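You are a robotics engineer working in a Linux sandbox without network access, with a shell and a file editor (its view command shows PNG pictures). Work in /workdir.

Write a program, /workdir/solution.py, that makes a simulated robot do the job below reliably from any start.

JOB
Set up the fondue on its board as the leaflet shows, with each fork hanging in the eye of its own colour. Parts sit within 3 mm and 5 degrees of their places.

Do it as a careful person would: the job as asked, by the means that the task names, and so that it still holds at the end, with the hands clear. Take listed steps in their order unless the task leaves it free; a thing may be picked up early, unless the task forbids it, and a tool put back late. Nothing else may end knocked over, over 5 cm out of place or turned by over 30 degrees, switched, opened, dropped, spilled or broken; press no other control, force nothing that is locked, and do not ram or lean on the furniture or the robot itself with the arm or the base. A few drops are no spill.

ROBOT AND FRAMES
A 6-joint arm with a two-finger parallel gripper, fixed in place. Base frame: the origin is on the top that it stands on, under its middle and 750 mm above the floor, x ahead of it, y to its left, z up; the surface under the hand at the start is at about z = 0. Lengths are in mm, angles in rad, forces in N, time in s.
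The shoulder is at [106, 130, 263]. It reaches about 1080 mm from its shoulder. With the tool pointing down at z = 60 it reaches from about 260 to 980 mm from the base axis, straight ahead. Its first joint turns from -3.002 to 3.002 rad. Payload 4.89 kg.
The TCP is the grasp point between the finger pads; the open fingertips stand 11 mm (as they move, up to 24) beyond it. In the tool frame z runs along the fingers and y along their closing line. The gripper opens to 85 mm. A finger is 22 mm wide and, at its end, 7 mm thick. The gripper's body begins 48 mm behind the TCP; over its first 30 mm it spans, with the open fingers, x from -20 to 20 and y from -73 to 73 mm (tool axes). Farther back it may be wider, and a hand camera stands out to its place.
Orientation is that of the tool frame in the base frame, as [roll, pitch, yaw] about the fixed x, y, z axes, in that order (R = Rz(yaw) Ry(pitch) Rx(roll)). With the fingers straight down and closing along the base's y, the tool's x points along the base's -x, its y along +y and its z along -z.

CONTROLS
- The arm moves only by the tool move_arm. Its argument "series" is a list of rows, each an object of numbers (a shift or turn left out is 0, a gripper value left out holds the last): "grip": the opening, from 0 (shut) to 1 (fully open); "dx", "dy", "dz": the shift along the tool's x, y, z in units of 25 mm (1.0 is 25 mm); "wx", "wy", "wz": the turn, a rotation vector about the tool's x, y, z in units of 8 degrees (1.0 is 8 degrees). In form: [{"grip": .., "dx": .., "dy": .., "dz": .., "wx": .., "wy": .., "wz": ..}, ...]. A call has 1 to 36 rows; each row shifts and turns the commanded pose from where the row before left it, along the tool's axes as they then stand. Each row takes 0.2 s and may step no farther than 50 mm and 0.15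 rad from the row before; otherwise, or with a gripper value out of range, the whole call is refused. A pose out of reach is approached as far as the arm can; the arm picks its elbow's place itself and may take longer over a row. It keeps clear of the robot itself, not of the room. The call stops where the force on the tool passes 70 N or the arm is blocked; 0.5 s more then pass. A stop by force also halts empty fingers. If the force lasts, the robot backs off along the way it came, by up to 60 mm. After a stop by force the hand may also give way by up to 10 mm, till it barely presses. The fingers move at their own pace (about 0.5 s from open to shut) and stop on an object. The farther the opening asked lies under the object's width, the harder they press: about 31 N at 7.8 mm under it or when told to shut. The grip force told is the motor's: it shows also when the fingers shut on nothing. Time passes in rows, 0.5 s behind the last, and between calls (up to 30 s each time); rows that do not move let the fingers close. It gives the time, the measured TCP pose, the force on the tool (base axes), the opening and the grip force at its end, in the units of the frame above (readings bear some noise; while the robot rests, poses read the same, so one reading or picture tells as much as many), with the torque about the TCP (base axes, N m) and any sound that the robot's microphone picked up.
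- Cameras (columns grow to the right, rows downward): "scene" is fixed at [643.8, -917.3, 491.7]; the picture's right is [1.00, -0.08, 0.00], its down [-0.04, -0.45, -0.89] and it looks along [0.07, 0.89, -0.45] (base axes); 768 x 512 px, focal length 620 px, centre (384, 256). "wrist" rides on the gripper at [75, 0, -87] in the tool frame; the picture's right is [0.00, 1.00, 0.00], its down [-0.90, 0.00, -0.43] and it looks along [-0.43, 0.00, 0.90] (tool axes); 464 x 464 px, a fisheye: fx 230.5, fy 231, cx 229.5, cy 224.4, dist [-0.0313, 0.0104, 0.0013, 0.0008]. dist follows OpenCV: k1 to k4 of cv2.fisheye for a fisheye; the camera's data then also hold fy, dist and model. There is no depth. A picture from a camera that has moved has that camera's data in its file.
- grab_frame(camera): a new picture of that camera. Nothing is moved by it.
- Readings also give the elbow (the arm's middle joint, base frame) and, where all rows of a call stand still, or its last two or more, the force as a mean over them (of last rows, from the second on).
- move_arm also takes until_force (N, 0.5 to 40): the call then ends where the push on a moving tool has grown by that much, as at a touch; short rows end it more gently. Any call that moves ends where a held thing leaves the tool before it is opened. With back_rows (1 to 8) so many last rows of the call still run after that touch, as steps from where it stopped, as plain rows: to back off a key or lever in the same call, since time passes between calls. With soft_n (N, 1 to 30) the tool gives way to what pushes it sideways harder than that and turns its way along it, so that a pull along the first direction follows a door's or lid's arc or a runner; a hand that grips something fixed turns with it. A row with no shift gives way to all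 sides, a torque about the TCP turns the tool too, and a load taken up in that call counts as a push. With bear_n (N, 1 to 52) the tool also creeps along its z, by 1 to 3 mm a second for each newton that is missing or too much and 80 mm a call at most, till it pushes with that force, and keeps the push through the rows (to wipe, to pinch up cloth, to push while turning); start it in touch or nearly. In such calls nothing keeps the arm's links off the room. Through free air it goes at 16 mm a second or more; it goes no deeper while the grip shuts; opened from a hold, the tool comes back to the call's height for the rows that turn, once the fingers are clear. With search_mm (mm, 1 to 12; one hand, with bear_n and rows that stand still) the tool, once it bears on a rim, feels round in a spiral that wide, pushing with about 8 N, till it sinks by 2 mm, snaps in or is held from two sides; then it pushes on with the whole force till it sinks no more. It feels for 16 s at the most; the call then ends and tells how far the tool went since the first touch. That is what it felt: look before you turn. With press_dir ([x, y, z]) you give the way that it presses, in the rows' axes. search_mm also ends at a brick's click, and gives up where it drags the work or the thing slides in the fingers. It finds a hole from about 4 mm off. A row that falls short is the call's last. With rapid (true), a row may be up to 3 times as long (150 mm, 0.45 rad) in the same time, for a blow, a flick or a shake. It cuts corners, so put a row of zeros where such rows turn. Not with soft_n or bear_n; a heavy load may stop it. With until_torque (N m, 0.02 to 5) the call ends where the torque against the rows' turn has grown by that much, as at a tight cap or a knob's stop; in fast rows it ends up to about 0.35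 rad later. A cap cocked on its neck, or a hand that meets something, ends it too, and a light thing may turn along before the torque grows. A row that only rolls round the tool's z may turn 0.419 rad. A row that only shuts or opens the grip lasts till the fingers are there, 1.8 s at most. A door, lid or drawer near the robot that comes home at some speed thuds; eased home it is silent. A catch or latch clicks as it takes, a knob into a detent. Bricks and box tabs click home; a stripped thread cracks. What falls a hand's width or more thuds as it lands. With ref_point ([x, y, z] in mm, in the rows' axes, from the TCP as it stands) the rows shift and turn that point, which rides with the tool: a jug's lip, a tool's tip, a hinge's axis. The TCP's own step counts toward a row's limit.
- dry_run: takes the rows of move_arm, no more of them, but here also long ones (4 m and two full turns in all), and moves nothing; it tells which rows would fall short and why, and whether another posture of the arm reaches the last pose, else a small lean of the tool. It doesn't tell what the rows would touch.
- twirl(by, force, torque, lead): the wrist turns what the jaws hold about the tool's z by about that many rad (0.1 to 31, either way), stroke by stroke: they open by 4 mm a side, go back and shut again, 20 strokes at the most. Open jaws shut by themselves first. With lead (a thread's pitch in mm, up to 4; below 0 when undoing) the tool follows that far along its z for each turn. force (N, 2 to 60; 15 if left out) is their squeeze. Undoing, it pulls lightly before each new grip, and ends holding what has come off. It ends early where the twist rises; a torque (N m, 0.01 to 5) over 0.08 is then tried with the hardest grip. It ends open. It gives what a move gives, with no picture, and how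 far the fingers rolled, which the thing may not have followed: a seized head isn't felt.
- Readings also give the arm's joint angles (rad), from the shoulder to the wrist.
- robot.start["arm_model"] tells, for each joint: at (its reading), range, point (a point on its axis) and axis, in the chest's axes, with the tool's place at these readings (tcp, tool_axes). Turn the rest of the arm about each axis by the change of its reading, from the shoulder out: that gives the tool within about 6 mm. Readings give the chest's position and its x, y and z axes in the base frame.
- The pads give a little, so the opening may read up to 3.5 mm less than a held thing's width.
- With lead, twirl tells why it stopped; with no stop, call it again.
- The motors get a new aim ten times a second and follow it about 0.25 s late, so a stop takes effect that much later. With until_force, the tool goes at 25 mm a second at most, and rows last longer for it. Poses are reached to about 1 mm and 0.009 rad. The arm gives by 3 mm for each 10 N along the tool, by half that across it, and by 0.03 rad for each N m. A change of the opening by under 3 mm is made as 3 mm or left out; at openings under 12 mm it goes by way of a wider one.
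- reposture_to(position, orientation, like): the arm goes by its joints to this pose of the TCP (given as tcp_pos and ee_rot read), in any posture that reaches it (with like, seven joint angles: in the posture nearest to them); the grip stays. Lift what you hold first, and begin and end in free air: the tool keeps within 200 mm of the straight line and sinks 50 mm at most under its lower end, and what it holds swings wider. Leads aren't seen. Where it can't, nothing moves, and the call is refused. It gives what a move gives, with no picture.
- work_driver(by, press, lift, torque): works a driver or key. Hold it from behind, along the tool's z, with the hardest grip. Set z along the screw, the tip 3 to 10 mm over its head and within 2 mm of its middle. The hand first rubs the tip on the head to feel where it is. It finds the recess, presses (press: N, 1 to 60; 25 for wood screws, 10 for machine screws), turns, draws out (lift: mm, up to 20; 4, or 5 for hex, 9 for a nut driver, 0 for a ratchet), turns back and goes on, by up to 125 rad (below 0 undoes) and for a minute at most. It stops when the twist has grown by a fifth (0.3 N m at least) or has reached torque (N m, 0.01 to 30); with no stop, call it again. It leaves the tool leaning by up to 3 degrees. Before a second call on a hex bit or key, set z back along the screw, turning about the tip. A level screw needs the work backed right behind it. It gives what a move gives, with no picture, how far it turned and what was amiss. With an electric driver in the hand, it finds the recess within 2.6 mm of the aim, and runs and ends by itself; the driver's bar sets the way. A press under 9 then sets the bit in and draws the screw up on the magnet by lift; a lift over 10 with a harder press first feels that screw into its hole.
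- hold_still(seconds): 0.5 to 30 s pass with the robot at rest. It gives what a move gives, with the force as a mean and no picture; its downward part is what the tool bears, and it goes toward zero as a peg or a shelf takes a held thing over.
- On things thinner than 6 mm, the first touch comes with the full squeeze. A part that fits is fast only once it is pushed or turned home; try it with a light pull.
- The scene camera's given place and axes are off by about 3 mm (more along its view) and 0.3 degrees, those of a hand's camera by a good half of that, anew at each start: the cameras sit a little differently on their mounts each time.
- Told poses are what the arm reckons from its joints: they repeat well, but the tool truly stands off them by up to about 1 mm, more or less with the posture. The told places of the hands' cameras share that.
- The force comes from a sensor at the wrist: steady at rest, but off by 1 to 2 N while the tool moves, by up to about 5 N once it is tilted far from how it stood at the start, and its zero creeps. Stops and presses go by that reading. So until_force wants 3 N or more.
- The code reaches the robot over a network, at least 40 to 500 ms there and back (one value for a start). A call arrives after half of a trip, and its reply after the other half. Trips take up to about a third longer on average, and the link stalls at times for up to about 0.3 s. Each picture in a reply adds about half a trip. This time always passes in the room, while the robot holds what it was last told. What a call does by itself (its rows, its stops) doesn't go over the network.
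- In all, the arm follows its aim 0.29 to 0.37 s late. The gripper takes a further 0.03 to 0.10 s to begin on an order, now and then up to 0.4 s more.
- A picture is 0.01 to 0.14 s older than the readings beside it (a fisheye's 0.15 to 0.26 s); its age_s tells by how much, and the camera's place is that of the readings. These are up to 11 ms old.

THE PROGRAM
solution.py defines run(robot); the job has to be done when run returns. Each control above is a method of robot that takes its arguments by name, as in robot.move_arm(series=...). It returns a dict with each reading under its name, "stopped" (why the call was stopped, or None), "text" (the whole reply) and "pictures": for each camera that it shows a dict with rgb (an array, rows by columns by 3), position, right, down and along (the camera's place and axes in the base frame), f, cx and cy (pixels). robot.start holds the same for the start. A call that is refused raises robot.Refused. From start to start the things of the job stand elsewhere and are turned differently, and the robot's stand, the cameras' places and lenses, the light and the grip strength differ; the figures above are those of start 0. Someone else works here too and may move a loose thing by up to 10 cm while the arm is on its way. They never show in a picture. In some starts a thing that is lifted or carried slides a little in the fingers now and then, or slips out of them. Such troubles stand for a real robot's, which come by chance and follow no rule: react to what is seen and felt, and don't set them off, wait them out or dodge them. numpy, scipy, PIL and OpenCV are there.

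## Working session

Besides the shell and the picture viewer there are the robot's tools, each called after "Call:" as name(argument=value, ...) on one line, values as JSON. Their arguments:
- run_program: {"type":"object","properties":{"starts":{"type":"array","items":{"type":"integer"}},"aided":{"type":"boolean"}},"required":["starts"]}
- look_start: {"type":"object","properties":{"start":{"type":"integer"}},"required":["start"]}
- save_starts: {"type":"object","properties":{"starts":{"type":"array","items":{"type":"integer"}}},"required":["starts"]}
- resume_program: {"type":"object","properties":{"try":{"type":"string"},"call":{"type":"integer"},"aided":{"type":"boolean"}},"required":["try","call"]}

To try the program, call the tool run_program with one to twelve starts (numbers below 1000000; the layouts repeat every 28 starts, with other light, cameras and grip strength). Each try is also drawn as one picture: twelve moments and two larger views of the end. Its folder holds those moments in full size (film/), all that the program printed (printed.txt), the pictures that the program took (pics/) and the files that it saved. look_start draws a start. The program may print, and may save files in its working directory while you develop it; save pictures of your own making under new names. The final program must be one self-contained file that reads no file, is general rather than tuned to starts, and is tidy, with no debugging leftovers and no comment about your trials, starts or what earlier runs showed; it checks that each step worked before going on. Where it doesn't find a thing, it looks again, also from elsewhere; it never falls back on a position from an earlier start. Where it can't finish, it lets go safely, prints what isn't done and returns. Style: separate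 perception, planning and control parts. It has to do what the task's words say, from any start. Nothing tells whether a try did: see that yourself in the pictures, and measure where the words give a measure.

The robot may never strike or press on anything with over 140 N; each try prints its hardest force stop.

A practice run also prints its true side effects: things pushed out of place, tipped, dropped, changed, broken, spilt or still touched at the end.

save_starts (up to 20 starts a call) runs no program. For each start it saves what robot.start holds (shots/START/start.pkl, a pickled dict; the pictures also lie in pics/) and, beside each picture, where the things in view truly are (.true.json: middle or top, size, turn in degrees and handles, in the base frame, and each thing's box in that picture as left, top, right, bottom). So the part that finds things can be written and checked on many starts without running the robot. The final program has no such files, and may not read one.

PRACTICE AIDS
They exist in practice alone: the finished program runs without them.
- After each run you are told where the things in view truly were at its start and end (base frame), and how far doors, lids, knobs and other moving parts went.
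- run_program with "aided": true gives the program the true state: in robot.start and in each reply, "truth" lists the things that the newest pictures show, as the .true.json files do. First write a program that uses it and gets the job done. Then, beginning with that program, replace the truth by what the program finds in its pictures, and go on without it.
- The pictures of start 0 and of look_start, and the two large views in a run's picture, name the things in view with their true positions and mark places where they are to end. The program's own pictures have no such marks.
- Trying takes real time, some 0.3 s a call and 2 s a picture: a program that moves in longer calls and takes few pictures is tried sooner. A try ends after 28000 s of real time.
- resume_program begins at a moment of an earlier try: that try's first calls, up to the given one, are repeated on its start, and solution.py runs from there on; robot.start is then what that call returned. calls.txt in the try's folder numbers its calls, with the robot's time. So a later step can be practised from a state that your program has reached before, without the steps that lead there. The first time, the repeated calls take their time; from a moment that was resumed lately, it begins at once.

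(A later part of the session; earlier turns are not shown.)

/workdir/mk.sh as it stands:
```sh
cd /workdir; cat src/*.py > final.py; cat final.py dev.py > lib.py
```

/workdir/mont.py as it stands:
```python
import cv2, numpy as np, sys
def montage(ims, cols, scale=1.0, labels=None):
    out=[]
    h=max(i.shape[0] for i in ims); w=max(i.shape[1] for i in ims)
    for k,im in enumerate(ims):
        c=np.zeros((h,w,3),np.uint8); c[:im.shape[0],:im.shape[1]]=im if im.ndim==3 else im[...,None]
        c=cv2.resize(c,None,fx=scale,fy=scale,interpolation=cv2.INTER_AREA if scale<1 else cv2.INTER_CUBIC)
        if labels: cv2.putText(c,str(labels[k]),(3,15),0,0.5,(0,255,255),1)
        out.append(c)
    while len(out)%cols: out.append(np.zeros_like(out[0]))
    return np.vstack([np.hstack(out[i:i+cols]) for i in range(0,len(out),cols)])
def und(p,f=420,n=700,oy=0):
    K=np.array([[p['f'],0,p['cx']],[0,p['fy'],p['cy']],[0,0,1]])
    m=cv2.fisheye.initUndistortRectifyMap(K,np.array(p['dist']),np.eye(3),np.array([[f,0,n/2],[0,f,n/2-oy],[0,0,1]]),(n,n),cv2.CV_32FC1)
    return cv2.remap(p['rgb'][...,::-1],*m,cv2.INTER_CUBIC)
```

```bash
cd /workdir; cat src/e2_grasp.py src/e_route.py
```

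```text
# ======================================================================================
# Planning: holds and transfers
# ======================================================================================

PAD_HALF_WIDTH, BACK_OFF, LIFT = 11.0, 85.0, 30.0
DETOUR_PRICE = 1.5


@dataclass
class Hold:
    tool: np.ndarray  # the tool's pose in the part's frame
    width: float  # of what the fingers close on
    play: float  # how much wider than that they open
    cost: float
    seats: bool = True  # False if it only serves to bring the part to a free spot
    tip_up: np.ndarray = field(default_factory=ORIGIN.copy)  # undoes how the part tips as the fingers close on it

    @property
    def entry(self):
        """The tool's pose in the part's frame before the fingers close."""
        return self.tip_up @ self.tool


def pad_corners(width):
    return np.array([(x * PAD_HALF_WIDTH, y * (width / 2 + 7), fingertip(width)) for x in (-1, 1) for y in (-1, 1)])


def pinch(width, lean):
    """The pose of a tool whose pads reach down to z = 0 and close on the z axis."""
    T = hand_down(0, lean) @ shift(0.7 * PAD_HALF_WIDTH * np.clip(lean / (30 * DEG), -1, 1), 0, -fingertip(width))
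    return moved(T, -Z * carry(T, pad_corners(width))[:, 2].min())


def far_cup_holds():
    """At the end of the arm's reach, slanted fingers take the cup by its near wall and tip it up."""
    pivot = shift(27.3, 0, 18.5)
    return [Hold(flat(26.3, 0, 12, side * 90 * DEG) @ pinch(6, 0), 6, 17, 1 + 0.05 * slant,
                 tip_up=pivot @ spin(Y, slant * DEG) @ inverse(pivot))
            for side in (-1, 1) for slant in (15, 22, 28, 33, 38)]


def fork_holds():
    """To be hung, a fork is held from behind, with its tines before the camera."""
    def hold(ahead, depth, yaw, lean, width, cost, seats):
        tool = inverse(lying(0, 0, 0, 0)) @ flat(ahead, 0, -depth, yaw) @ pinch(width, lean * DEG)
        return Hold(tool, width, 29 - width, cost, seats)

    found = [hold(-20, depth, np.pi, lean, 14, 0.03 * abs(lean - 42) + 0.2 * (9 - depth), True)
             for lean in (25, 35, 45) for depth in (9, 4.5)]
    return found + [hold(ahead, 4.5, 0, lean, width, cost, False)
                    for lean in (15, 25, 35, 45) for ahead, width, cost in ((-18, 14, 0), (30, 3.5, 0.5))]


def holds(name):
    part = PARTS[name]
    if name in FORKS:
        return fork_holds()
    if not part.radius:
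        found = [Hold(shift(z=part.height) @ pinch(part.width, lean * DEG), part.width, 22, 0.04 * abs(lean))
                 for lean in (0, 15, -15, 25, -25, 32, 38, 45)]
        return found + far_cup_holds() if name == "burner cup" else found
    if SHAPES[name].symmetry == 3:
        places = [(0.0, angle) for angle in (0, 30, 60)]
    else:
        places = [(0.8 * abs(np.sin(angle * DEG)), angle) for angle in range(60, 301, 30)]
    return [Hold(spin(Z, angle * DEG) @ flat(part.radius, 0, part.height, side * 90 * DEG)
                 @ pinch(part.width, lean * DEG), part.width, 28, cost + 0.06 * abs(lean))
            for cost, angle in places for side in (-1, 1) for lean in (0, 15, -15)]


def like_poses(name, T):
    """The poses in which the part looks the same as at T."""
    count = 60 if name in FORKS or not SHAPES[name].symmetry else SHAPES[name].symmetry
    return np.array([T @ spin(Z, k * TURN / count) for k in range(count)])


def stance_costs(clearance, tools, hold, rise):
    """For each tool pose, the posture and what it costs to come and go along the tool's axis and from above."""
    kin, above = clearance.kin, tools.copy()
    above[:, 2, 3] += rise
    stations = [tools, tools @ shift(z=-BACK_OFF / 2), tools @ shift(z=-BACK_OFF), (tools + above) / 2, above]
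    q = np.array([kin.solve(T) for T in stations])
    slack = kin.slack(q).min(0)
    corners = np.vstack([pad_corners(hold.width), pad_corners(hold.width + hold.play)])
    lowest = (tools[:, 2, :3] @ corners.T).min(1) + tools[:, 2, 3]
    usable = (slack > JOINT_SLACK) & (lowest > 1) & (np.nan_to_num(np.abs(q - q[0])).max((0, 2)) < 1.0)
    spare = np.full(len(tools), -1.0)
    if usable.any():
        spare[usable] = clearance(q[:, usable].reshape(-1, 6), hold.width + hold.play).reshape(len(q), -1).min(0)
    cost = 2.0 * ramp(spare, 12, 0) + 1.5 * ramp(slack, 0.3, 0) + 0.1 * np.abs(q[0, :, 5])
    return q[0], np.where(spare >= 0, cost, np.inf)


@dataclass
class Transfer:
    cost: float
    name: str
    hold: Hold
    source: np.ndarray
    spot: np.ndarray | None  # a free spot on the table, or None for the part's seat


def plan_transfers(kin, world, name, spot=None):
    """Ways to take the part from where it is to its seat, or to a spot on the table; the best come first."""
    seats, others = spot is None, world.solids(name)
    sources, targets = like_poses(name, world.poses[name]), like_poses(name, world.seat(name) if seats else spot)
    at_source, at_target = (Clearance(kin, others + [solid.placed(T[0]) for solid in SHAPES[name].solids])
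                            for T in (sources, targets))
    found = []
    for hold in holds(name):
        if seats and not hold.seats:
            continue
        takes, puts = sources @ hold.tool, targets @ hold.tool
        q_take, take_cost = stance_costs(at_source, sources @ hold.entry, hold, LIFT)
        if np.isinf(take_cost).all():
            continue
        q_put, put_cost = stance_costs(at_target, puts, hold, PARTS[name].hover if seats else LIFT)
        total = hold.cost + (take_cost + 6 * np.abs(takes[:, 2, 1]))[:, None] + put_cost + 6 * np.abs(puts[:, 2, 1])
        total += 0.15 * np.nan_to_num(np.abs(q_take[:, None] - q_put)).max(-1)
        for i in np.argsort(total.min(1))[:3]:
            j = total[i].argmin()
            if np.isfinite(total[i, j]):
                found.append(Transfer(total[i, j], name, hold, sources[i], spot))
    return sorted(found, key=lambda transfer: transfer.cost)


def plan_targets(kin, world, name, hold, spot, q_now):
    """The poses in which a part that is in the hand can be seated or set down; the best come first."""
    targets = like_poses(name, world.seat(name) if spot is None else spot)
    clearance = Clearance(kin, world.solids(name) + [solid.placed(targets[0]) for solid in SHAPES[name].solids])
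    puts = targets @ hold.tool
    q, cost = stance_costs(clearance, puts, hold, PARTS[name].hover if spot is None else LIFT)
    cost = cost + 6 * np.abs(puts[:, 2, 1]) + 0.15 * np.nan_to_num(np.abs(q - q_now)).max(-1)
    return [targets[i] for i in np.argsort(cost) if np.isfinite(cost[i])]


def free_spots(world, name):
    """Poses on the table, within easy reach, where the part would be well clear of everything else."""
    balls, solids = SHAPES[name].balls, world.solids(name) + ROBOT_PLATE
    spots = []
    for x, y in lattice(range(100, 900, 25), range(-700, 500, 25)):
        if 330 < np.hypot(x, y) < 800:
            if name in FORKS:
                spots += [lying(x, y, FORK_RADIUS, np.arctan2(y, x) + a * DEG) for a in (0, 45, -45, 90)]
            else:
                spots.append(flat(x, y, 0, yaw_of(world.poses[name])))
    centres = np.array([carry(T, balls[:, :3]) for T in spots])
    room = nearest(solids, centres) - balls[:, 3]
    room = np.minimum(room, world.depth_on_table(centres) - balls[:, 3] + 25).min(1)
    merit = np.minimum(room, 70) - 0.05 * np.linalg.norm(centres.mean(1) - world.poses[name][:3, 3], axis=1)
    chosen = []
    for i in np.argsort(-merit):
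        if room[i] > 24 and len(chosen) < 10 and all(np.abs(centres[i] - centres[k]).max() > 70 for k in chosen):
            chosen.append(i)
    return [spots[i] for i in chosen]


def price(transfers):
    return transfers[0].cost if transfers else np.inf


def plan_move(kin, world, name):
    """Transfers that seat the part, or else that bring it, or a neighbour in the hand's way, to a free spot.

    Gives them with the price of all that it takes to seat the part."""
    best = plan_transfers(kin, world, name)
    best_price = price(best)
    if best_price < DETOUR_PRICE + 2:
        return best_price, best
    for spot in free_spots(world, name):
        first = plan_transfers(kin, world, name, spot)
        if DETOUR_PRICE + price(first) < best_price:
            total = DETOUR_PRICE + price(first) + price(plan_transfers(kin, world.with_poses({name: spot}), name))
            if total < best_price:
                best, best_price = first, total
    if best:
        return best_price, best
    loose = sorted((n for n in PARTS if n in world.poses and n != name and n not in world.seated),
                   key=lambda n: np.linalg.norm(world.poses[n][:3, 3] - world.poses[name][:3, 3]))[:2]
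    for blockers in (loose[:1], loose[1:], loose):
        cleared = world.with_poses(dict.fromkeys(blockers))
        if blockers and plan_transfers(kin, cleared, name, world.poses[name]):
            for spot in free_spots(world, blockers[0]):
                after = plan_transfers(kin, cleared.with_poses({blockers[0]: spot}), name, world.poses[name])
                aside = after and plan_transfers(kin, world, blockers[0], spot)
                if aside:
                    return 2 * DETOUR_PRICE * len(blockers) + price(aside) + price(after), aside
    return np.inf, []


LEAFLET_GRIPS = [LEAFLET_FACE @ shift(0, 140, -1.5) @ spin(X, 90 * DEG) @ spin(Z, turn) for turn in (0, np.pi)]


def plan_leaflet_shift(kin, world, name, present_price):
    """A pose of the leaflet, near its own, that lets the outstretched arm get at the part; None if that gains little."""
    if present_price < 5:
        return None
    free_price = plan_move(kin, world.with_poses({"leaflet": None}), name)[0]
    if not free_price + 2 < present_price:
        return None
    home, others = world.poses["leaflet"], world.solids("leaflet") + ROBOT_PLATE
    foot = np.pad(lattice(range(-210, 211, 30), (-96, 0, 96)), ((0, 0), (0, 1)), constant_values=10)
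    best, best_price = None, present_price - 1
    for back, turn in ((25, 0), (15, -8), (15, 8), (20, -13), (20, 13), (30, -18), (30, 18)):
        T = home @ flat(0, back, 0, turn * DEG)
        if best_price > free_price + 0.05 * abs(turn) and nearest(others, carry(T, foot)).min() > 15:
            shifted_price = plan_move(kin, world.with_poses({"leaflet": T}), name)[0] + 0.05 * abs(turn)
            if shifted_price < best_price:
                best, best_price = T, shifted_price
    return best


# ======================================================================================
# Planning: routes
# ======================================================================================

JOINT_SLACK = 0.04


def between(corners, pace=0.04):
    """Postures along the straight lines in joint space through these corners."""
    legs = [np.linspace(a, b, int(np.abs(b - a).max() / pace) + 2)[1:] for a, b in zip(corners, corners[1:])]
    return np.vstack([corners[0], *legs])


def straight(A, B, pace=4.0):
    """Poses along the straight line from A to B."""
    d = difference(A, B)
    count = int(max(np.linalg.norm(d[:3]), 300 * np.linalg.norm(d[3:])) / pace) + 2
    return np.array([A @ step(d * t) for t in np.linspace(0, 1, count)])


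def waypoints(kin, start, goal, upright):
    """Postures over and round the direct way from start to goal."""
    tools = []
    for share in np.linspace(0, 1, 5):
        q = start + share * (goal - start)
        T = kin.forward(q)[0]
        if upright is not None:
            T = pose(T[:3, 3], swing(T[:3, :3] @ upright, Z)[:3, :3] @ T[:3, :3])
        out = unit((T[:3, 3] - kin.base) * (1, 1, 0))
        heights = [T[2, 3]] + [z for z in (110, 160, 220, 290, 360, 440) if z > T[2, 3] + 20]
        draws = [d * out for d in (0, -60, 60, -150, 150)]
        if share in (0, 1):
            draws += [-30 * out, 30 * out, 70 * np.cross(Z, out), 70 * np.cross(out, Z)]
        tools += [moved(T, (z - T[2, 3]) * Z + draw) for z in heights for draw in draws]
        if upright is None:
            tools.append(kin.forward(np.r_[q[0], 0.1, 1.65, 1.75, np.pi / 2, q[5]])[0])
    q = kin.solve(np.array(tools))
    return q[kin.slack(q) > JOINT_SLACK]


def plan_route(clearance, start, goal, gap, load=None, upright=None):
    """Postures from start to goal that keep clear of everything, or None.

    Upright is a direction in the tool frame that has to keep pointing up."""
    kin, ends = clearance.kin, np.array([start, goal])
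    end_places, end_spare = kin.forward(ends)[:, :3, 3], clearance(ends, gap, load) - 1

    def penalties(q):
        """Close to its ends a route may be as tight as they are."""
        tools = kin.forward(q)
        eased = (end_spare + 0.15 * np.linalg.norm(tools[:, None, :3, 3] - end_places, axis=-1)).min(1)
        spare = clearance(q, gap, load)
        fine = spare > np.minimum(eased, 1) - 2
        if upright is not None:
            fine &= tools[:, 2, :3] @ upright > min(np.cos(15 * DEG), kin.forward(start)[0, 2, :3] @ upright - 0.03)
        return np.where(fine, 2 * np.maximum(np.minimum(eased, 18) - spare, 0) ** 2, np.inf)

    nodes = waypoints(kin, start, goal, upright)
    nodes = np.vstack([ends, nodes[np.isfinite(penalties(nodes))]]) if len(nodes) else ends
    places = kin.forward(nodes)[:, :3, 3]
    costs = 30 + np.linalg.norm(places[:, None] - places, axis=-1) + 60 * np.abs(nodes[:, None] - nodes).max(-1)
    checked = set()
    while len(checked) < 900:
        total, before = dijkstra(costs, indices=0, return_predecessors=True)
        if np.isinf(total[1]):
            break
        stops = [1]
        while stops[0]:
            stops.insert(0, before[stops[0]])
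        fresh = [leg for leg in zip(stops, stops[1:]) if leg not in checked]
        if not fresh:
            return between(nodes[stops])
        for a, b in fresh:
            costs[a, b] += penalties(between(nodes[[a, b]], 0.05)).max()
        checked.update(fresh)
    return None


CAMERA_IN_TOOL = pose((75, 0, -87)) @ spin(Y, -25.4 * DEG)


def looking_at(target, distance, yaw, slant):
    """The tool pose whose camera looks at target, toward yaw and slanted this much from straight down."""
    camera = moved(hand_down(yaw, -slant), target) @ shift(z=-distance)
    return camera @ inverse(CAMERA_IN_TOOL)
```

```bash
cd /workdir; cat src/f_arm.py src/f2_scout.py; ls src
```

```text
# ======================================================================================
# Control
# ======================================================================================

class Trouble(Exception):
    """A step did not go as planned."""


class Lost(Exception):
    """A thing can't be found or can't be brought to its place."""


class Arm:
    """Moves the tool along poses and keeps the newest readings."""
    FULL_GAP, MAX_ROWS = 85.0, 36

    def __init__(self, robot):
        self.robot, self.reading = robot, robot.start
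        self.mount = np.eye(4)

    @property
    def pose(self):
        return pose(self.reading["tcp_pos"], Rotation.from_euler("xyz", self.reading["ee_rot"]).as_matrix())

    @property
    def joints(self):
        return np.delete(np.array(self.reading["joint angles"], float), 2)

    @property
    def gap(self):
        return float(self.reading["finger_gap"])

    @property
    def force(self):
        return np.array(self.reading.get("mean force", self.reading["contact_force"]), float)

    @staticmethod
    def row(A, B):
        d = difference(A, B)
        return dict(zip(("dx", "dy", "dz", "wx", "wy", "wz"), map(float, np.r_[d[:3] / 25, d[3:] / (8 * DEG)])))

    def send(self, rows, **options):
        self.reading = self.robot.move_arm(series=rows, **options)
        return self.reading["stopped"]

    def follow(self, path, stride=42.0, gap=None, **options):
        """Runs through a dense list of poses, easing in and out. Gives the reason if the call was stopped."""
        steps = np.diff(path[:, :3, 3], axis=0)
        shifts = np.linalg.norm(steps, axis=1)
        bends = np.r_[0, np.linalg.norm(np.diff(unit(steps), axis=0), axis=1)] * (shifts > 2)
        turns = Rotation.from_matrix(path[:-1, :3, :3].transpose(0, 2, 1) @ path[1:, :3, :3]).magnitude()
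        marks = np.r_[0, np.cumsum(np.maximum(shifts, turns * 330) / stride + bends + 1e-9)]
        count = int(marks[-1] + 2.2) if marks[-1] > 0.25 else 1
        paces = np.minimum(np.minimum(np.arange(count) + 0.7, count - 0.3 - np.arange(count)) / 2, 1)
        stops = []
        for at in np.interp(np.cumsum(paces) / paces.sum() * marks[-1], marks, np.arange(len(path))):
            i = min(int(at), len(path) - 2)
            stops.append(path[i] @ step(difference(path[i], path[i + 1]) * (at - i)))
        for first in range(0, count, self.MAX_ROWS):
            poses = [self.pose] + stops[first:first + self.MAX_ROWS]
            if np.linalg.norm(poses[1][:3, 3] - poses[0][:3, 3]) > 49 or \
                    np.linalg.norm(difference(*poses[:2])[3:]) > 0.148:
                return "the arm is off its path"
            rows = [self.row(A, B) for A, B in zip(poses, poses[1:])]
            if gap is not None:
                rows[0]["grip"] = gap / self.FULL_GAP
            stopped = self.send(rows, **options)
            if stopped:
                return stopped
        if np.linalg.norm(self.pose[:3, 3] - path[-1][:3, 3]) > 12:
            return "the arm fell short"
        return None

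    def line(self, target, stride=25.0, **options):
        return self.follow(straight(self.pose, target), stride, **options)

    def settle(self, target, point=(0, 0, 0), within=0.35):
        """Small corrections till this point of the tool is over its place at target."""
        for _ in range(3):
            if np.linalg.norm((carry(self.pose, point) - carry(target, point))[:2]) < within:
                break
            stopped = self.send([self.row(self.pose, target), {"dx": 0.0}])
            if stopped:
                return stopped
        return None

    def grip(self, gap):
        self.send([{"grip": gap / self.FULL_GAP}, {"dx": 0.0}, {"dx": 0.0}])

    def rest(self, seconds=0.6):
        self.reading = self.robot.hold_still(seconds=seconds)

    def can_follow(self, poses):
        poses = [self.pose, *poses]
        try:
            reply = self.robot.dry_run(series=[self.row(A, B) for A, B in zip(poses, poses[1:])])
        except self.robot.Refused:
            return False
        return not reply.get("would fall short")

    def look(self):
        """A picture from the hand's camera, taken once the arm has come to rest."""
        self.rest(0.5)
        picture = self.robot.grab_frame(camera="wrist")["pictures"]["wrist"]
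        return View(picture, self.pose, self.gap, self.mount)


def check(stopped):
    if stopped:
        raise Trouble(stopped)


@dataclass
class Load:
    name: str
    hold: Hold
    in_hand: np.ndarray  # the part's pose in the tool frame
    first_down: np.ndarray  # which way was down in the tool frame when it was taken


class Pilot:
    """Takes the hand and its load along planned routes."""
    SAG = 14.0  # room that is kept under a load, since it may slide

    def __init__(self, robot, world):
        self.arm, self.kin, self.world = Arm(robot), Kinematics(robot.start), world
        self.load = None

    def clearance(self):
        return Clearance(self.kin, self.world.solids(self.load and self.load.name) + self.world.unseen)

    def route(self, target, gap):
        goal, load, balls, upright = self.kin.solve(target)[0], self.load, None, None
        if self.kin.slack(goal) < JOINT_SLACK / 2:
            return None
        if load:
            own = SHAPES[load.name].balls
            balls = np.column_stack([carry(load.in_hand, own[:, :3]), own[:, 3]])
            if load.name not in FORKS:
                upright = load.in_hand[:3, 2]
                balls = np.vstack([balls, balls - self.SAG * np.r_[upright, 0]])
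        path = plan_route(self.clearance(), self.arm.joints, goal, gap, balls, upright)
        return None if path is None else self.kin.forward(path)

    def go(self, target, gap=None, then=()):
        """Goes to target, if there is a way there and on through the poses that are to follow."""
        path = self.route(target, self.arm.gap if gap is None else max(gap, self.arm.gap))
        if path is None:
            return False
        if not self.arm.can_follow([*path[np.linspace(0, len(path) - 1, min(len(path), 30)).astype(int)][1:], *then]):
            return False
        check(self.arm.follow(path, 32 if self.load else 42, gap))
        return True

    def is_free(self, target, gap):
        q = self.kin.solve(target)
        return self.kin.slack(q)[0] > JOINT_SLACK and self.clearance()(q, gap)[0] > 5


# ======================================================================================
# Looking round
# ======================================================================================

FINDING_ORDER = [BOARD, "leaflet", "pot lid", "fondue pot", "iron stand", *FORKS,
                 "fuel tin", "flame ring", "snuffer", "burner cup"]
WORKSPACE = (-200, -1000), (1300, 700)
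TALLEST = 270.0
SURE, LIKELY = 0.42, 0.28  # merits of a fit

# Where the camera looks (distance and bearing from the first joint), which way it faces from there, and its slant.
FAN = [(430, 25, 0, 10), (640, 12, 65, 22), (860, 16, 0, 28), (860, -12, 0, 28), (600, -22, 65, 22), (430, -20, 0, 10),
       (860, -40, 0, 28), (780, -68, 0, 28), (460, -68, 0, 10)]
WIDER_FAN = [(600, -95, 0, 22), (620, -50, -65, 22), (930, -26, 0, 33), (650, -5, -65, 22), (930, 4, 0, 33),
             (780, 40, 0, 28), (500, 60, 0, 15)]


class Scout:
    """Moves the hand's camera about to find things and to check on them."""

    def __init__(self, pilot):
        self.pilot, self.arm, self.world = pilot, pilot.arm, pilot.world

    def bearing(self, place):
        return np.arctan2(*(place - self.pilot.kin.base)[1::-1])

    def view_of(self, target, distance, turn, slants):
        """A view of a place, facing this far round from the arm's own direction; None if that is out of reach."""
        for slant, farther in product(slants, (0, 60, 130)):
            tool = looking_at(target, distance + farther, self.bearing(target) + turn * DEG, slant * DEG)
            if self.pilot.is_free(tool, Arm.FULL_GAP) and self.pilot.go(tool, Arm.FULL_GAP):
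                return self.arm.look()
        return None

    def views_round(self, target, distance, turns=(0, 70, -70)):
        views = [self.view_of(target, distance, turn, (25, 38, 12, 50)) for turn in turns]
        return [view for view in views if view]

    def sweep(self, fan):
        views = [self.view_of(self.pilot.kin.base * (1, 1, 0) + reach * heading(bearing * DEG),
                              440 / np.cos(slant * DEG), turn, [slant]) for reach, bearing, turn, slant in fan]
        return [view for view in views if view]

    # ---- the first survey

    def survey(self):
        arm, world = self.arm, self.world
        world.unseen = [Box(ORIGIN, (200, -1000, 0), (1400, 800, TALLEST))]
        check(arm.line(moved(arm.pose, max(TALLEST + 70 - arm.pose[2, 3], 0) * Z)))
        views = self.sweep(FAN)
        if not all(self.identify(name, views) for name in FINDING_ORDER[:2]):
            views += self.sweep(WIDER_FAN)
            if not all([self.identify(name, views) for name in FINDING_ORDER[:2]]):
                raise Trouble("the board or the leaflet is nowhere to be seen")
        world.unseen = [Box(ORIGIN, (170, -1000, 0), (1400, 800, 100))]
        missing = [name for name in FINDING_ORDER[2:] if not self.identify(name, views)]
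        if missing:
            views += self.sweep(WIDER_FAN)
            for name in missing:
                self.identify(name, views)
        world.place_fork_rest()
        world.outline_table()
        world.unseen = []
        self.calibrate()

    def identify(self, name, views):
        """Finds a thing anywhere in the views. Places that are in doubt get a closer view, which is added to them."""
        visited = []
        while True:
            plan = Floorplan(views, *WORKSPACE, 2 if name in PARTS else 5)
            fits = find(plan, self.world, name, (FORK_REST_HEIGHT if name in FORKS else 0,))
            if not fits:
                return False
            rivals = [fit for fit in fits[1:] if np.linalg.norm(fit.pose[:3, 3] - fits[0].pose[:3, 3]) > 15]
            doubtful = [fit for fit in [fits[0], *rivals[:2]] if fit.merit > 0.7 * fits[0].merit]
            fresh = [fit.pose[:3, 3] for fit in doubtful
                     if all(np.linalg.norm(fit.pose[:3, 3] - place) > 80 for place in visited)]
            if (len(doubtful) == 1 and fits[0].merit > SURE) or not fresh or len(visited) > 3:
                break
            visited.append(fresh[0])
            views += self.views_round(fresh[0], 260 if name in PARTS else 420, (35, -35))
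        if fits[0].merit > LIKELY:
            self.world.poses[name] = fits[0].pose
        return fits[0].merit > LIKELY

    def calibrate(self):
        """Measures the board, the colours of its eyes and the camera's mount from several sides."""
        world = self.world
        for _ in range(3):
            views = [self.view_of(carry(world.poses[BOARD], (x, 0, 20)), distance, turn, slants)
                     for x, distance, turn, slants in ((-30, 270, 0, [0, 12]), (50, 280, -100, [25, 12]),
                                                       (50, 280, 100, [25, 12]), (20, 330, 0, [42, 30]))]
            views = [view for view in views if view]
            world.relocate(BOARD, self.fit(BOARD, views[-1:]).pose)
            if len(views) > 1 and min(self.fit(BOARD, [view]).merit for view in views) > LIKELY:
                world.eye_colours = read_eye_colours(views, world.poses[BOARD])
                world.shapes[BOARD] = board_shape(world.eye_colours)
                world.relocate(BOARD, calibrate(views, world.shapes[BOARD], world.poses[BOARD], world.solids(BOARD)))
                return
            self.search(BOARD)
        raise Trouble("the board can't be measured")

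    # ---- single things

    def fit(self, name, views, guess=None, **options):
        guess = self.world.poses[name] if guess is None else guess
        return fit_pose(views, self.world.shapes[name], guess, others=self.world.solids(name), **options)

    def levels(self, name):
        """The heights at which a thing may stand."""
        if name in FORKS:
            return FORK_REST_HEIGHT, FORK_RADIUS, BOARD_TOP + FORK_RADIUS
        return sorted({0.0, BOARD_TOP, PARTS[name].seat[2, 3]}) if name in PARTS else (0.0,)

    def search(self, name):
        """Finds a thing that is no longer where it was: first round that place, then all over the table."""
        world = self.world
        last = world.poses.get(name)
        others = world.with_poses(dict.fromkeys(world.seated if name == BOARD else []))
        try:
            if last is not None:
                size, top = {BOARD: (300, 205), "leaflet": (320, TALLEST)}.get(name, (170, 90))
                place, views = last[:3, 3] * (1, 1, 0), []
                world.unseen = [Tube(shift(*place), size, 0, top)]
                facing = wrap(yaw_of(last) + 90 * DEG - self.bearing(place)) / DEG if name == "leaflet" else 0
                for turns in ((35, -35), (100, -100, 0)):
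                    views += self.views_round(place + top / 3 * Z, size + 90, facing + np.array(turns))
                    if self.accept(name, Floorplan(views, place - size, place + size, size / 110), others):
                        return
            world.unseen = [Box(ORIGIN, (170, -1000, 0), (1400, 800, 100))]
            if not self.accept(name, Floorplan(self.sweep(FAN + WIDER_FAN), *WORKSPACE, 2), others):
                raise Lost(f"the {name} is nowhere to be seen")
        finally:
            world.unseen = []

    def accept(self, name, plan, others):
        fits = find(plan, others, name, self.levels(name)) if plan.views else []
        if fits and fits[0].merit > SURE:
            self.world.relocate(name, fits[0].pose)
        return bool(fits) and fits[0].merit > SURE

    def board_is_there(self, view):
        """Checks the board in a view, and takes up any small shift of it."""
        world = self.world
        fit = self.fit(BOARD, [view], freedom=np.array([4, 4, 0.15, 0.001, 0.001, 0.015]))
        shifted = np.abs(carry(fit.pose, EYES[[0, -1]]) - carry(world.poses[BOARD], EYES[[0, -1]])).max()
        if fit.points > 150 and fit.support > 0.5 and shifted > 2:
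            world.relocate(BOARD, fit.pose)
        support, points = pooled_support(view, world, [BOARD, *world.seated])
        return support > 0.3 or points < 40

    def is_seated(self, name, views):
        """Whether these views show the part in its place."""
        seat = self.world.seat(name)
        if name in FORKS:
            seat = seat @ spin(Z, yaw_of(self.world.poses[name]) - yaw_of(seat))
        fit = self.fit(name, views, seat, freedom=np.array([3, 3, 0.15, 0.001, 0.001, 0.06]))
        distance, angle = misfit(name, fit.pose, seat)
        return fit.merit > LIKELY and distance < 2.4 and angle < 4 * DEG
a_head.py
b_set.py
c0_world.py
c1_fit.py
c2_find.py
d_kin.py
e2_grasp.py
e_route.py
f2_scout.py
f_arm.py
g_job.py
```

```bash
cd /workdir; cat src/g_job.py dev.py ov.py ed.py
```

```text
# ======================================================================================
# The job
# ======================================================================================

NEAR = 42.0  # how far before a grasp the last look is taken
ATTEMPTS = 9  # for each part


def centred(in_hand, hold):
    """The part's pose in the tool frame once the pads have squared it up between them."""
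    return step(difference(ORIGIN, in_hand @ hold.entry) * (1, 0, 1, 0, 1, 0)) @ inverse(hold.tool)


class Job:
    def __init__(self, robot):
        self.world = World()
        self.pilot = Pilot(robot, self.world)
        self.arm, self.kin, self.scout = self.pilot.arm, self.pilot.kin, Scout(self.pilot)
        self.doubts = set()  # things that may not be where they are believed to be
        self.leaflet_home = None  # set while the leaflet stands aside

    # ---- taking

    def approach(self, transfers):
        for transfer in transfers[:12]:
            hold = transfer.hold
            grasp = transfer.source @ hold.entry
            if self.pilot.go(grasp @ shift(z=-BACK_OFF), hold.width + hold.play, [grasp, moved(grasp, LIFT * Z)]):
                return transfer
        raise Trouble("no way to reach it")

    def aim(self, name, views):
        """Measures the part, with one more view from where the hand now is."""
        views.append(self.arm.look())
        fit = self.scout.fit(name, views)
        newest = self.scout.fit(name, views[-1:], fit.pose, reaches=())
        if fit.merit < LIKELY or newest.support < 0.5 * fit.support:
            raise Trouble("it is not where it was")
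        self.world.poses[name] = fit.pose

    def take(self, transfers):
        arm, world = self.arm, self.world
        transfer = self.approach(transfers)
        name, hold, views = transfer.name, transfer.hold, []
        self.doubts.add(name)
        world.poses[name] = transfer.source
        self.aim(name, views)
        check(arm.line(world.poses[name] @ hold.entry @ shift(z=-NEAR)))
        self.aim(name, views)
        grasp = world.poses[name] @ hold.entry
        check(arm.line(grasp, 5, until_force=9))
        check(arm.settle(grasp, within=0.6))
        arm.grip(0)
        if abs(arm.gap - hold.width + 0.5) > 3:
            raise Trouble("the fingers missed it")
        if name in world.seated:
            world.seated.remove(name)
        self.pilot.load = Load(name, hold, centred(inverse(arm.pose) @ world.poses[name], hold), -arm.pose[2, :3])
        check(arm.line(moved(arm.pose, LIFT * Z), 8))
        self.watch_load()
        return transfer

    # ---- putting

    def watch_load(self):
        """Looks at the load, and takes up any slide of it in the fingers."""
        load, view = self.pilot.load, self.arm.look()
        if self.arm.gap < load.hold.width / 2:
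            raise Trouble("it slipped out of the fingers")
        ways = [-Z, view.tool[:3, :3] @ load.first_down] if load.name in FORKS else [-Z]
        self.world.poses[load.name] = find_slide(view, SHAPES[load.name], view.tool @ load.in_hand, ways)
        load.in_hand = inverse(view.tool) @ self.world.poses[load.name]
        return view

    def tool_over(self, target, height):
        return moved(target, height * Z) @ inverse(self.pilot.load.in_hand)

    def carry_over(self, spot):
        """Brings the load over its seat or over a spot on the table, and gives the pose that it is to take there."""
        load = self.pilot.load
        hover = PARTS[load.name].hover if spot is None else LIFT
        for target in plan_targets(self.kin, self.world, load.name, load.hold, spot, self.arm.joints)[:6]:
            if self.pilot.go(self.tool_over(target, hover), then=[self.tool_over(target, 0)]):
                return target
        return None

    def lower(self, target, stride):
        """Lowers the load till it touches, and tells how far over the target that is."""
        self.arm.line(self.tool_over(target, -10), stride, until_force=5)
        self.watch_load()
        return self.world.poses[self.pilot.load.name][2, 3] - target[2, 3]

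    def let_go(self):
        arm, load = self.arm, self.pilot.load
        arm.grip(load.hold.width + 0.6 * load.hold.play)
        self.pilot.load = None
        check(arm.line(arm.pose @ shift(z=-BACK_OFF), 15))

    def seat(self):
        arm, world, load = self.arm, self.world, self.pilot.load
        name, entry = load.name, PARTS[load.name].entry
        target = self.carry_over(None)
        if target is None:
            raise Trouble("no way to carry it")
        on_board = inverse(world.poses[BOARD]) @ target
        for _ in range(2):
            for height in (entry + 12, entry + 7):
                if not self.scout.board_is_there(self.watch_load()):
                    self.doubts.add(BOARD)
                    raise Trouble("the board is not where it was")
                target = world.poses[BOARD] @ on_board
                check(arm.line(self.tool_over(target, height), 12))
            foot = carry(load.in_hand, (0, 0, -FORK_BLADE if name in FORKS else 0))
            check(arm.settle(self.tool_over(target, entry + 7), foot))
            short = self.lower(target, 1.5 if entry < 30 else 4)
            if -6 < short < (20 if name in FORKS else 4):
                break
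            check(arm.line(self.tool_over(target, PARTS[name].hover), 10))
        else:
            raise Trouble("it does not go into its seat")
        self.let_go()
        if not (self.scout.is_seated(name, [arm.look()])
                or self.scout.is_seated(name, self.scout.views_round(target[:3, 3], 230, (50, -50)))):
            raise Trouble("it does not sit right")
        world.poses[name] = target
        world.seated.append(name)
        self.doubts.discard(name)

    def set_down(self, spots):
        name = self.pilot.load.name
        for spot in spots:
            target = self.carry_over(spot)
            if target is not None:
                self.lower(target, 2)
                self.let_go()
                self.world.poses[name] = target
                self.aim(name, [])
                self.doubts.discard(name)
                return
        raise Trouble("no free spot to set it down")

    def move_leaflet(self, target):
        """Takes the leaflet by its top edge and stands it at a pose near by."""
        arm, world = self.arm, self.world
        self.scout.search("leaflet")
        self.doubts.add("leaflet")
        for grip in LEAFLET_GRIPS:
            start, end = world.poses["leaflet"] @ grip, target @ grip
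            if self.pilot.go(start @ shift(z=-BACK_OFF), 50, [start, end]):
                break
        else:
            raise Trouble("no way to reach the leaflet")
        check(arm.line(start, 6, until_force=6))
        arm.grip(0)
        if arm.gap > 0.5:
            check(arm.line(moved(start, 6 * Z), 2) or arm.line(moved(end, 6 * Z), 6) or arm.line(end, 2))
        arm.grip(50)
        check(arm.line(arm.pose @ shift(z=-BACK_OFF), 15))
        world.poses["leaflet"] = target
        self.scout.search("leaflet")
        self.doubts.discard("leaflet")

    # ---- the whole

    def recover(self):
        """Frees the hand after a trouble, and finds again what may have moved."""
        arm, pilot, world = self.arm, self.pilot, self.world
        arm.rest()
        load = pilot.load
        if load and arm.gap > load.hold.width / 2:
            self.set_down(free_spots(world, load.name))
        elif load:
            world.poses[load.name], pilot.load = arm.pose @ load.in_hand, None
        elif arm.reading["finger_force"] > 5:
            arm.grip(min(arm.gap + 15, Arm.FULL_GAP))
        if pilot.clearance()(arm.joints, arm.gap)[0] < 15:
            arm.line(arm.pose @ shift(z=-NEAR), 12, until_force=15)
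        for name in [name for name in FINDING_ORDER if name in self.doubts]:
            self.scout.search(name)
            if name == BOARD:
                self.scout.calibrate()
            self.doubts.discard(name)

    def advance(self, name):
        """One move toward seating this part."""
        if name not in self.world.poses:
            self.scout.search(name)
        cost, transfers = plan_move(self.kin, self.world, name)
        if self.leaflet_home is None:
            aside = plan_leaflet_shift(self.kin, self.world, name, cost)
            if aside is not None:
                self.leaflet_home = self.world.poses["leaflet"]
                self.move_leaflet(aside)
                cost, transfers = plan_move(self.kin, self.world, name)
        if not transfers:
            self.doubts.add(name)
            raise Trouble("no hold on it")
        transfer = self.take(transfers)
        if transfer.spot is None:
            self.seat()
        else:
            self.set_down([transfer.spot])
        if self.leaflet_home is not None and name in self.world.seated:
            home, self.leaflet_home = self.leaflet_home, None
            self.move_leaflet(home)

    def assemble(self):
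        self.scout.survey()
        attempts, troubled = dict.fromkeys(PARTS, 0), False
        while len(self.world.seated) < len(PARTS):
            name = next(name for name in PARTS if name not in self.world.seated)
            attempts[name] += 1
            if attempts[name] > ATTEMPTS:
                raise Lost(f"the {name} can't be brought to its place")
            try:
                if troubled:
                    self.recover()
                troubled = False
                self.advance(name)
            except Trouble as trouble:
                note(f"{name}: {trouble}")
                troubled = True


def note(text):
    print(text)


def run(robot):
    job = Job(robot)
    try:
        job.assemble()
    except (Trouble, Lost) as reason:
        print("Not done:", reason)


import pickle, time, traceback
np.set_printoptions(precision=2, suppress=True, linewidth=170)
LOG, EVENTS, JOB, SENDS = [], [], [], []
def dev_look(self):
    self.rest(0.5)
    reply = self.robot.grab_frame(camera="wrist"); picture = reply["pictures"]["wrist"]
    j = JOB[0] if JOB else None; ld = j and j.pilot.load
    LOG.append(dict(pic=picture, tool=self.pose, gap=self.gap, mount=self.mount.copy(), clock=self.reading['clock'], truth=reply.get('truth'), force=self.force,
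                    world=dict(j.world.poses) if j else None, held=ld and ld.name, in_hand=ld and ld.in_hand, seated=j and list(j.world.seated)))
    v = View(picture, self.pose, self.gap, self.mount); v.index = len(LOG) - 1
    return v
Arm.look = dev_look
def dev_save(extra=None): pickle.dump((LOG, extra), open('views.pkl', 'wb')); open('events.txt', 'w').write('\n'.join(EVENTS) + '\n'); open('sends.txt', 'w').write('\n'.join(SENDS) + '\n')
def ev(text): EVENTS.append(f"{len(LOG)-1} {JOB[0].arm.reading['clock']:.0f}s {text}" if JOB else text)
def truth_poses(things):
    out = {}; forks = iter(('green', 'red', 'blue', 'yellow'))
    for t in things:
        n, c, y = t['name'], np.array(t['centre'], float), t['yaw'] * DEG
        if n == 'fondue fork':
            d = y + 90 * DEG; p = c - 22 * heading(d); out[next(forks) + ' fork'] = lying(p[0], p[1], 20, d)
        elif n == 'fondue pot':
            p = c - 30.5 * heading(y - 90 * DEG); out[n] = flat(p[0], p[1], 0, y - 90 * DEG)
        else: out[n] = flat(c[0], c[1], 0, y)
    return out
def truth_world(things):
    w = World(); P = truth_poses(things); w.eye_colours = ['red', 'yellow', 'green', 'blue']
    w.shapes[BOARD] = board_shape(w.eye_colours); w.poses = P; w.place_fork_rest()
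    w.outline_table()
    return w
MID={'burner cup':(0,0,12),'fuel tin':(0,0,20),'flame ring':(0,0,8),'snuffer':(0,0,15.5),'iron stand':(0,0,43),'fondue pot':(30.5,0,36),'pot lid':(0,0,19.5),**{f:(0,0,-22) for f in FORKS},BOARD:(0,0,67.5),'leaflet':(0,0,133)}
def versus(name,T,truth=None):
    m=carry(T,MID[name]); c=[t for t in (truth or (LOG and LOG[-1]['truth']) or []) if t['name']==('fondue fork' if name in FORKS else name)]
    if not c: return ''
    t=min(c,key=lambda t:np.linalg.norm(np.array(t['centre'])-m))
    e=np.array(t['centre'])-m
    return f" err {e[0]:.1f},{e[1]:.1f},{e[2]:.1f} tilt {t['tilt']}"
def short(x):
    if isinstance(x,str): return x
    if isinstance(x,(bool,np.bool_)): return str(bool(x))
    if isinstance(x,float): return f'{x:.1f}'
    if isinstance(x,Fit): return f'{x.support:.2f}/{x.points}'
    if isinstance(x,Transfer): return f'{x.name} cost {x.cost:.1f} lean {np.arccos(min(1,-(x.source@x.hold.entry)[2,2]))/DEG:.0f} w {x.hold.width} '+('seat' if x.spot is None else f'spot {x.spot[:2,3]}')
    return ''
def traced(cls,fn):
    f=getattr(cls,fn)
    def g(self,*a,**k):
        j=JOB[0] if JOB else None; ld=j and j.pilot.load; before=ld and ld.in_hand; t0=time.process_time()
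        r=f(self,*a,**k)
        if not j: return r
        n=a[0] if a and isinstance(a[0],str) else ld.name if ld else None
        if fn=='board_is_there': n=BOARD
        T=r.pose if isinstance(r,Fit) else j.world.poses.get(n)
        extra=''
        if fn=='watch_load' and np.abs(ld.in_hand-before).max()>0.01: extra=f' SLIDE {np.linalg.norm((ld.in_hand-before)[:3,3]):.1f}'
        if fn=='board_is_there': extra=' %.2f/%d'%pooled_support(a[0],j.world,[BOARD,*j.world.seated])
        dt=time.process_time()-t0
        ev(f"{fn} {n or ''} {short(r)}{extra}{versus(n,T) if T is not None else ''}"+(f' cpu {dt:.0f}' if dt>8 else ''))
        return r
    setattr(cls,fn,g)
for fn in ('approach','watch_load','lower','recover','move_leaflet'): traced(Job,fn)
for fn in ('identify','fit','search','board_is_there','is_seated'): traced(Scout,fn)
_can=Arm.can_follow
def dev_can(self,poses):
    r=_can(self,poses)
    if not r: ev('DRY RUN refused')
    return r
Arm.can_follow=dev_can
_route=Pilot.route
def dev_route(self,*a):
    r=_route(self,*a)
    if r is None: ev('no route')
    return r
Pilot.route=dev_route
_send=Arm.send
def dev_send(self,rows,**o):
    want=self.pose
    for w in rows: want=want@step(np.array([w.get(k,0) for k in ('dx','dy','dz','wx','wy','wz')])*np.r_[[25]*3,[8*DEG]*3])
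    r=_send(self,rows,**o); d=difference(want,self.pose)
    SENDS.append(f"{len(LOG)-1} {self.reading['clock']:.1f} n{len(rows)} p{self.pose[:3,3].round(1)} off{(self.pose-want)[:3,3].round(1)} {np.linalg.norm(d[3:])/DEG:.1f} f{self.force.round(1)} t{self.reading['wrist_torque']} gap {self.gap} {self.reading['finger_force']} {r or ''}")
    if r and 'until_force' not in o or r and 'left' in r: ev(f'STOP {r} at {self.pose[:3,3]} f {self.force}')
    return r
Arm.send=dev_send
NOTES=[]
def note(text): ev('TROUBLE '+text); NOTES.append(f'{len(LOG)-1} {text}')
_init=Job.__init__
def dev_init(self,robot): _init(self,robot); JOB.append(self)
Job.__init__=dev_init
_run=run
def run(robot):
    try: _run(robot)
    except Exception: print(traceback.format_exc()[-900:])
    finally: dev_save(); print(' | '.join(NOTES)[:900])
from lib import *
from mont import montage
EC=['red','yellow','green','blue']
def views(d):
    L,extra=pickle.load(open(f'/workdir/runs/{d}/views.pkl','rb'))
    return L,[View(l['pic'],l['tool'],l['gap'],L[-1]['mount'].copy()) for l in L]
def overlay(v,items,centre=None,half=110,scale=3):
    """items: (shape,T,others)"""
    tr=[Trace(v,*it) for it in items]
    if centre is None: c=(tr[0].pixels.max(0)+tr[0].pixels.min(0))/2 if len(tr[0]) else np.array([230,230])
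    else: c=v.project(np.array(centre,float))
    x0,y0=np.clip(c-half,0,464-2*half).astype(int)
    im=cv2.resize(np.ascontiguousarray(v.rgb[y0:y0+2*half,x0:x0+2*half,::-1]).astype(np.uint8),None,fx=scale,fy=scale,interpolation=cv2.INTER_CUBIC)
    for t,col in zip(tr,[(255,0,255),(255,255,0),(0,255,0),(0,0,255)]*4):
        for p in t.pixels:
            q=(p-(x0,y0)+0.5)*scale-0.5; cv2.circle(im,(int(q[0]*16),int(q[1]*16)),16,col,-1,cv2.LINE_AA,4)
    return im
def world_of(l):
    w=World(); w.eye_colours=EC; w.shapes[BOARD]=board_shape(EC); w.poses=dict(l['world']); return w
if __name__=='__main__':
    import sys
    L,V=views(sys.argv[1]); ims=[]; lab=[]
    half=int(sys.argv[2]); scale=500/(2*half)
    for a in sys.argv[3:]:
        i=int(a.split(':')[0]); nxt=L[min(i+1,len(L)-1)]; w=world_of(nxt); l=L[i]
        n=[k for k in w.poses if a.split(':')[1] in k][0] if ':' in a else l['held']
        T=l['tool']@nxt['in_hand'] if l['held']==n and nxt['held']==n else w.poses[n]
        w.poses[n]=T
        ims.append(overlay(V[i],[(w.shapes[n],T,w.solids(n)),(w.shapes[BOARD],w.poses[BOARD],w.solids(BOARD))],half=half,scale=scale)); lab.append(a)
    cv2.imwrite('v/a.png',montage(ims,3,1.0,lab))
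def sub(p,a,b):
    p='/workdir/'+p
    s=open(p).read(); assert a in s,(p,a); assert s.count(a)==1,('many',p,a); open(p,'w').write(s.replace(a,b))
def cut(p,a,b,new):
    """replace from a up to (not including) b"""
    p='/workdir/'+p
    s=open(p).read(); i=s.index(a); j=s.index(b,i) if b else len(s); open(p,'w').write(s[:i]+new+s[j:])
```

```bash
cd /workdir; sh mk.sh; cp lib.py solution.py; python -c "import lib"; ls runs | tail -20
```

```text
008_start23
008_start25
008_start27
008_start9
009_start25
010_start25
011_start0
011_start19
011_start2
011_start22
011_start27
011_start6
012_start19
013_start28
013_start30
013_start53
014_start34
014_start44
014_start47
014_start55
```

Call:
run_program(starts=[56,47,44,55], aided=true)

```text
start 56: the program ran to its end; ended at 571 s after 392 calls; force stops 0; side effects: none; picture: runs/015_start56/film.png
truly, at the start (base frame, mm): fondue board middle [653.0, 15.0, 68.0], turned 46.0 degrees; burner cup middle [1062.0, 237.0, 12.0], turned -122.0 degrees; fuel tin middle [742.0, -163.0, 20.0], turned 51.0 degrees; flame ring middle [795.0, -80.0, 8.0], turned 93.0 degrees; snuffer middle [631.0, -220.0, 16.0], turned 136.0 degrees; iron stand middle [943.0, 81.0, 43.0], turned -140.0 degrees; fondue pot middle [845.0, 237.0, 36.0], turned -35.0 degrees; pot lid middle [387.0, -140.0, 20.0], turned 23.0 degrees; fondue fork middle [550.0, -369.0, 20.0], turned -52.0 degrees; fondue fork middle [528.0, -341.0, 20.0], turned -52.0 degrees; fondue fork middle [506.0, -313.0, 20.0], turned -52.0 degrees; fondue fork middle [484.0, -284.0, 20.0], turned -52.0 degrees; leaflet middle [502.0, 327.0, 133.0], turned 63.0 degrees
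truly, at the end (base frame, mm): fondue board middle [653.0, 15.0, 68.0], turned 46.0 degrees; burner cup middle [611.0, -28.0, 30.0], turned -65.0 degrees; fuel tin middle [611.0, -28.0, 42.0], turned 61.0 degrees; flame ring middle [612.0, -28.0, 58.0], turned 96.0 degrees; snuffer middle [726.0, 18.0, 34.0], turned 128.0 degrees; iron stand middle [611.0, -27.0, 61.0], turned 166.0 degrees; fondue pot middle [632.0, -49.0, 133.0], turned 46.0 degrees; pot lid middle [612.0, -28.0, 182.0], turned 57.0 degrees; fondue fork middle [722.0, 113.0, 113.0], turned 101.0 degrees; fondue fork middle [777.0, 61.0, 113.0], turned 7.0 degrees; fondue fork middle [694.0, 139.0, 113.0], turned 113.0 degrees; fondue fork middle [749.0, 86.0, 113.0], turned 23.0 degrees; leaflet middle [502.0, 327.0, 133.0], turned 63.0 degrees

start 47: the program ran to its end; ended at 235 s after 143 calls; force stops 1, the hardest at 88 N; side effects: none; picture: runs/015_start47/film.png
truly, at the start (base frame, mm): fondue board middle [486.0, -430.0, 68.0], turned -12.0 degrees; burner cup middle [964.0, -511.0, 12.0], turned 93.0 degrees; fuel tin middle [364.0, -628.0, 20.0], turned 45.0 degrees; flame ring middle [452.0, -628.0, 8.0], turned 103.0 degrees; snuffer middle [568.0, -623.0, 16.0], turned 10.0 degrees; iron stand middle [762.0, -612.0, 43.0], turned 45.0 degrees; fondue pot middle [806.0, -421.0, 36.0], turned 87.0 degrees; pot lid middle [210.0, -339.0, 20.0], turned -19.0 degrees; fondue fork middle [149.0, -615.0, 20.0], turned -80.0 degrees; fondue fork middle [143.0, -580.0, 20.0], turned -80.0 degrees; fondue fork middle [137.0, -544.0, 20.0], turned -80.0 degrees; fondue fork middle [131.0, -509.0, 20.0], turned -80.0 degrees; leaflet middle [597.0,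 -145.0, 133.0], turned 1.0 degrees
truly, at the end (base frame, mm): fondue board middle [472.0, -514.0, 68.0], turned -8.0 degrees; burner cup middle [964.0, -511.0, 12.0], turned 93.0 degrees; fuel tin middle [364.0, -628.0, 20.0], turned 45.0 degrees; flame ring middle [451.0, -633.0, 8.0], turned 102.0 degrees; snuffer middle [564.0, -651.0, 16.0], turned 13.0 degrees; iron stand middle [761.0, -613.0, 43.0], turned 47.0 degrees; fondue pot middle [804.0, -520.0, 36.0], turned 104.0 degrees; pot lid middle [210.0, -339.0, 20.0], turned -19.0 degrees; fondue fork middle [149.0, -615.0, 20.0], turned -80.0 degrees; fondue fork middle [143.0, -580.0, 20.0], turned -80.0 degrees; fondue fork middle [137.0, -544.0, 20.0], turned -80.0 degrees; fondue fork middle [131.0, -509.0, 20.0], turned -80.0 degrees; leaflet middle [597.0, -343.0, 133.0], turned -8.0 degrees
Not done: stopped in row 24: the force on the tool passed its limit at 88 N (the readings are from after the stop); the commanded pose is now the measured one

start 44: the program ran to its end; ended at 783 s after 502 calls; force stops 0; side effects: none; picture: runs/015_start44/film.png
truly, at the start (base frame, mm): fondue board middle [477.0, -426.0, 68.0], turned -2.0 degrees; burner cup middle [950.0, -551.0, 12.0], turned -119.0 degrees; fuel tin middle [318.0, -612.0, 20.0], turned -178.0 degrees; flame ring middle [458.0, -603.0, 8.0], turned 84.0 degrees; snuffer middle [593.0, -635.0, 16.0], turned -81.0 degrees; iron stand middle [769.0, -574.0, 43.0], turned -100.0 degrees; fondue pot middle [801.0, -391.0, 36.0], turned 100.0 degrees; pot lid middle [203.0, -293.0, 20.0], turned -27.0 degrees; fondue fork middle [159.0, -610.0, 20.0], turned -98.0 degrees; fondue fork middle [164.0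, -575.0, 20.0], turned -98.0 degrees; fondue fork middle [168.0, -539.0, 20.0], turned -98.0 degrees; fondue fork middle [173.0, -503.0, 20.0], turned -98.0 degrees; leaflet middle [635.0, -143.0, 133.0], turned -4.0 degrees
truly, at the end (base frame, mm): fondue board middle [477.0, -426.0, 68.0], turned -2.0 degrees; burner cup middle [417.0, -423.0, 30.0], turned -78.0 degrees; fuel tin middle [417.0, -424.0, 42.0], turned -162.0 degrees; flame ring middle [417.0, -424.0, 58.0], turned 88.0 degrees; snuffer middle [526.0, -478.0, 34.0], turned -88.0 degrees; iron stand middle [416.0, -424.0, 61.0], turned -122.0 degrees; fondue pot middle [415.0, -454.0, 133.0], turned -3.0 degrees; pot lid middle [416.0, -423.0, 182.0], turned 2.0 degrees; fondue fork middle [595.0, -411.0, 113.0], turned 32.0 degrees; fondue fork middle [592.0, -487.0, 113.0], turned 34.0 degrees; fondue fork middle [596.0, -373.0, 113.0], turned 42.0 degrees; fondue fork middle [593.0, -449.0, 113.0], turned 15.0 degrees; leaflet middle [634.0, -137.0, 133.0], turned -5.0 degrees
59 pot lid: stopped in row 4: the held thing left the tool; the commanded pose is now the measured one

start 55: the program ran to its end; ended at 614 s after 403 calls; force stops 0; side effects: none; picture: runs/015_start55/film.png
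truly, at the start (base frame, mm): fondue board middle [681.0, 42.0, 68.0], turned 40.0 degrees; burner cup middle [1083.0, 241.0, 12.0], turned -121.0 degrees; fuel tin middle [684.0, -194.0, 20.0], turned 126.0 degrees; flame ring middle [775.0, -111.0, 8.0], turned -81.0 degrees; snuffer middle [859.0, -3.0, 16.0], turned 97.0 degrees; iron stand middle [957.0, 135.0, 43.0], turned 169.0 degrees; fondue pot middle [856.0, 311.0, 36.0], turned 141.0 degrees; pot lid middle [442.0, -94.0, 20.0], turned 60.0 degrees; fondue fork middle [581.0, -309.0, 20.0], turned -45.0 degrees; fondue fork middle [555.0, -283.0, 20.0], turned -45.0 degrees; fondue fork middle [530.0, -258.0, 20.0], turned -45.0 degrees; fondue fork middle [504.0, -232.0, 20.0], turned -45.0 degrees; leaflet middle [593.0, 361.0, 133.0], turned 40.0 degrees; fork rest middle [541.0, -272.0, 12.0], turned -135.0 degrees
truly, at the end (base frame, mm): fondue board middle [681.0, 42.0, 68.0], turned 40.0 degrees; burner cup middle [636.0, 3.0, 30.0], turned 135.0 degrees; fuel tin middle [636.0, 2.0, 42.0], turned 143.0 degrees; flame ring middle [635.0, 2.0, 58.0], turned -77.0 degrees; snuffer middle [753.0, 37.0, 34.0], turned 136.0 degrees; iron stand middle [636.0, 2.0, 61.0], turned 160.0 degrees; fondue pot middle [656.0, -21.0, 133.0], turned 39.0 degrees; pot lid middle [636.0, 3.0, 182.0], turned 83.0 degrees; fondue fork middle [759.0, 132.0, 113.0], turned 97.0 degrees; fondue fork middle [808.0, 74.0, 113.0], turned 15.0 degrees; fondue fork middle [734.0, 161.0, 113.0], turned 109.0 degrees; fondue fork middle [783.0, 103.0, 113.0], turned 91.0 degrees; leaflet middle [589.0, 364.0, 133.0], turned 39.0 degrees
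```

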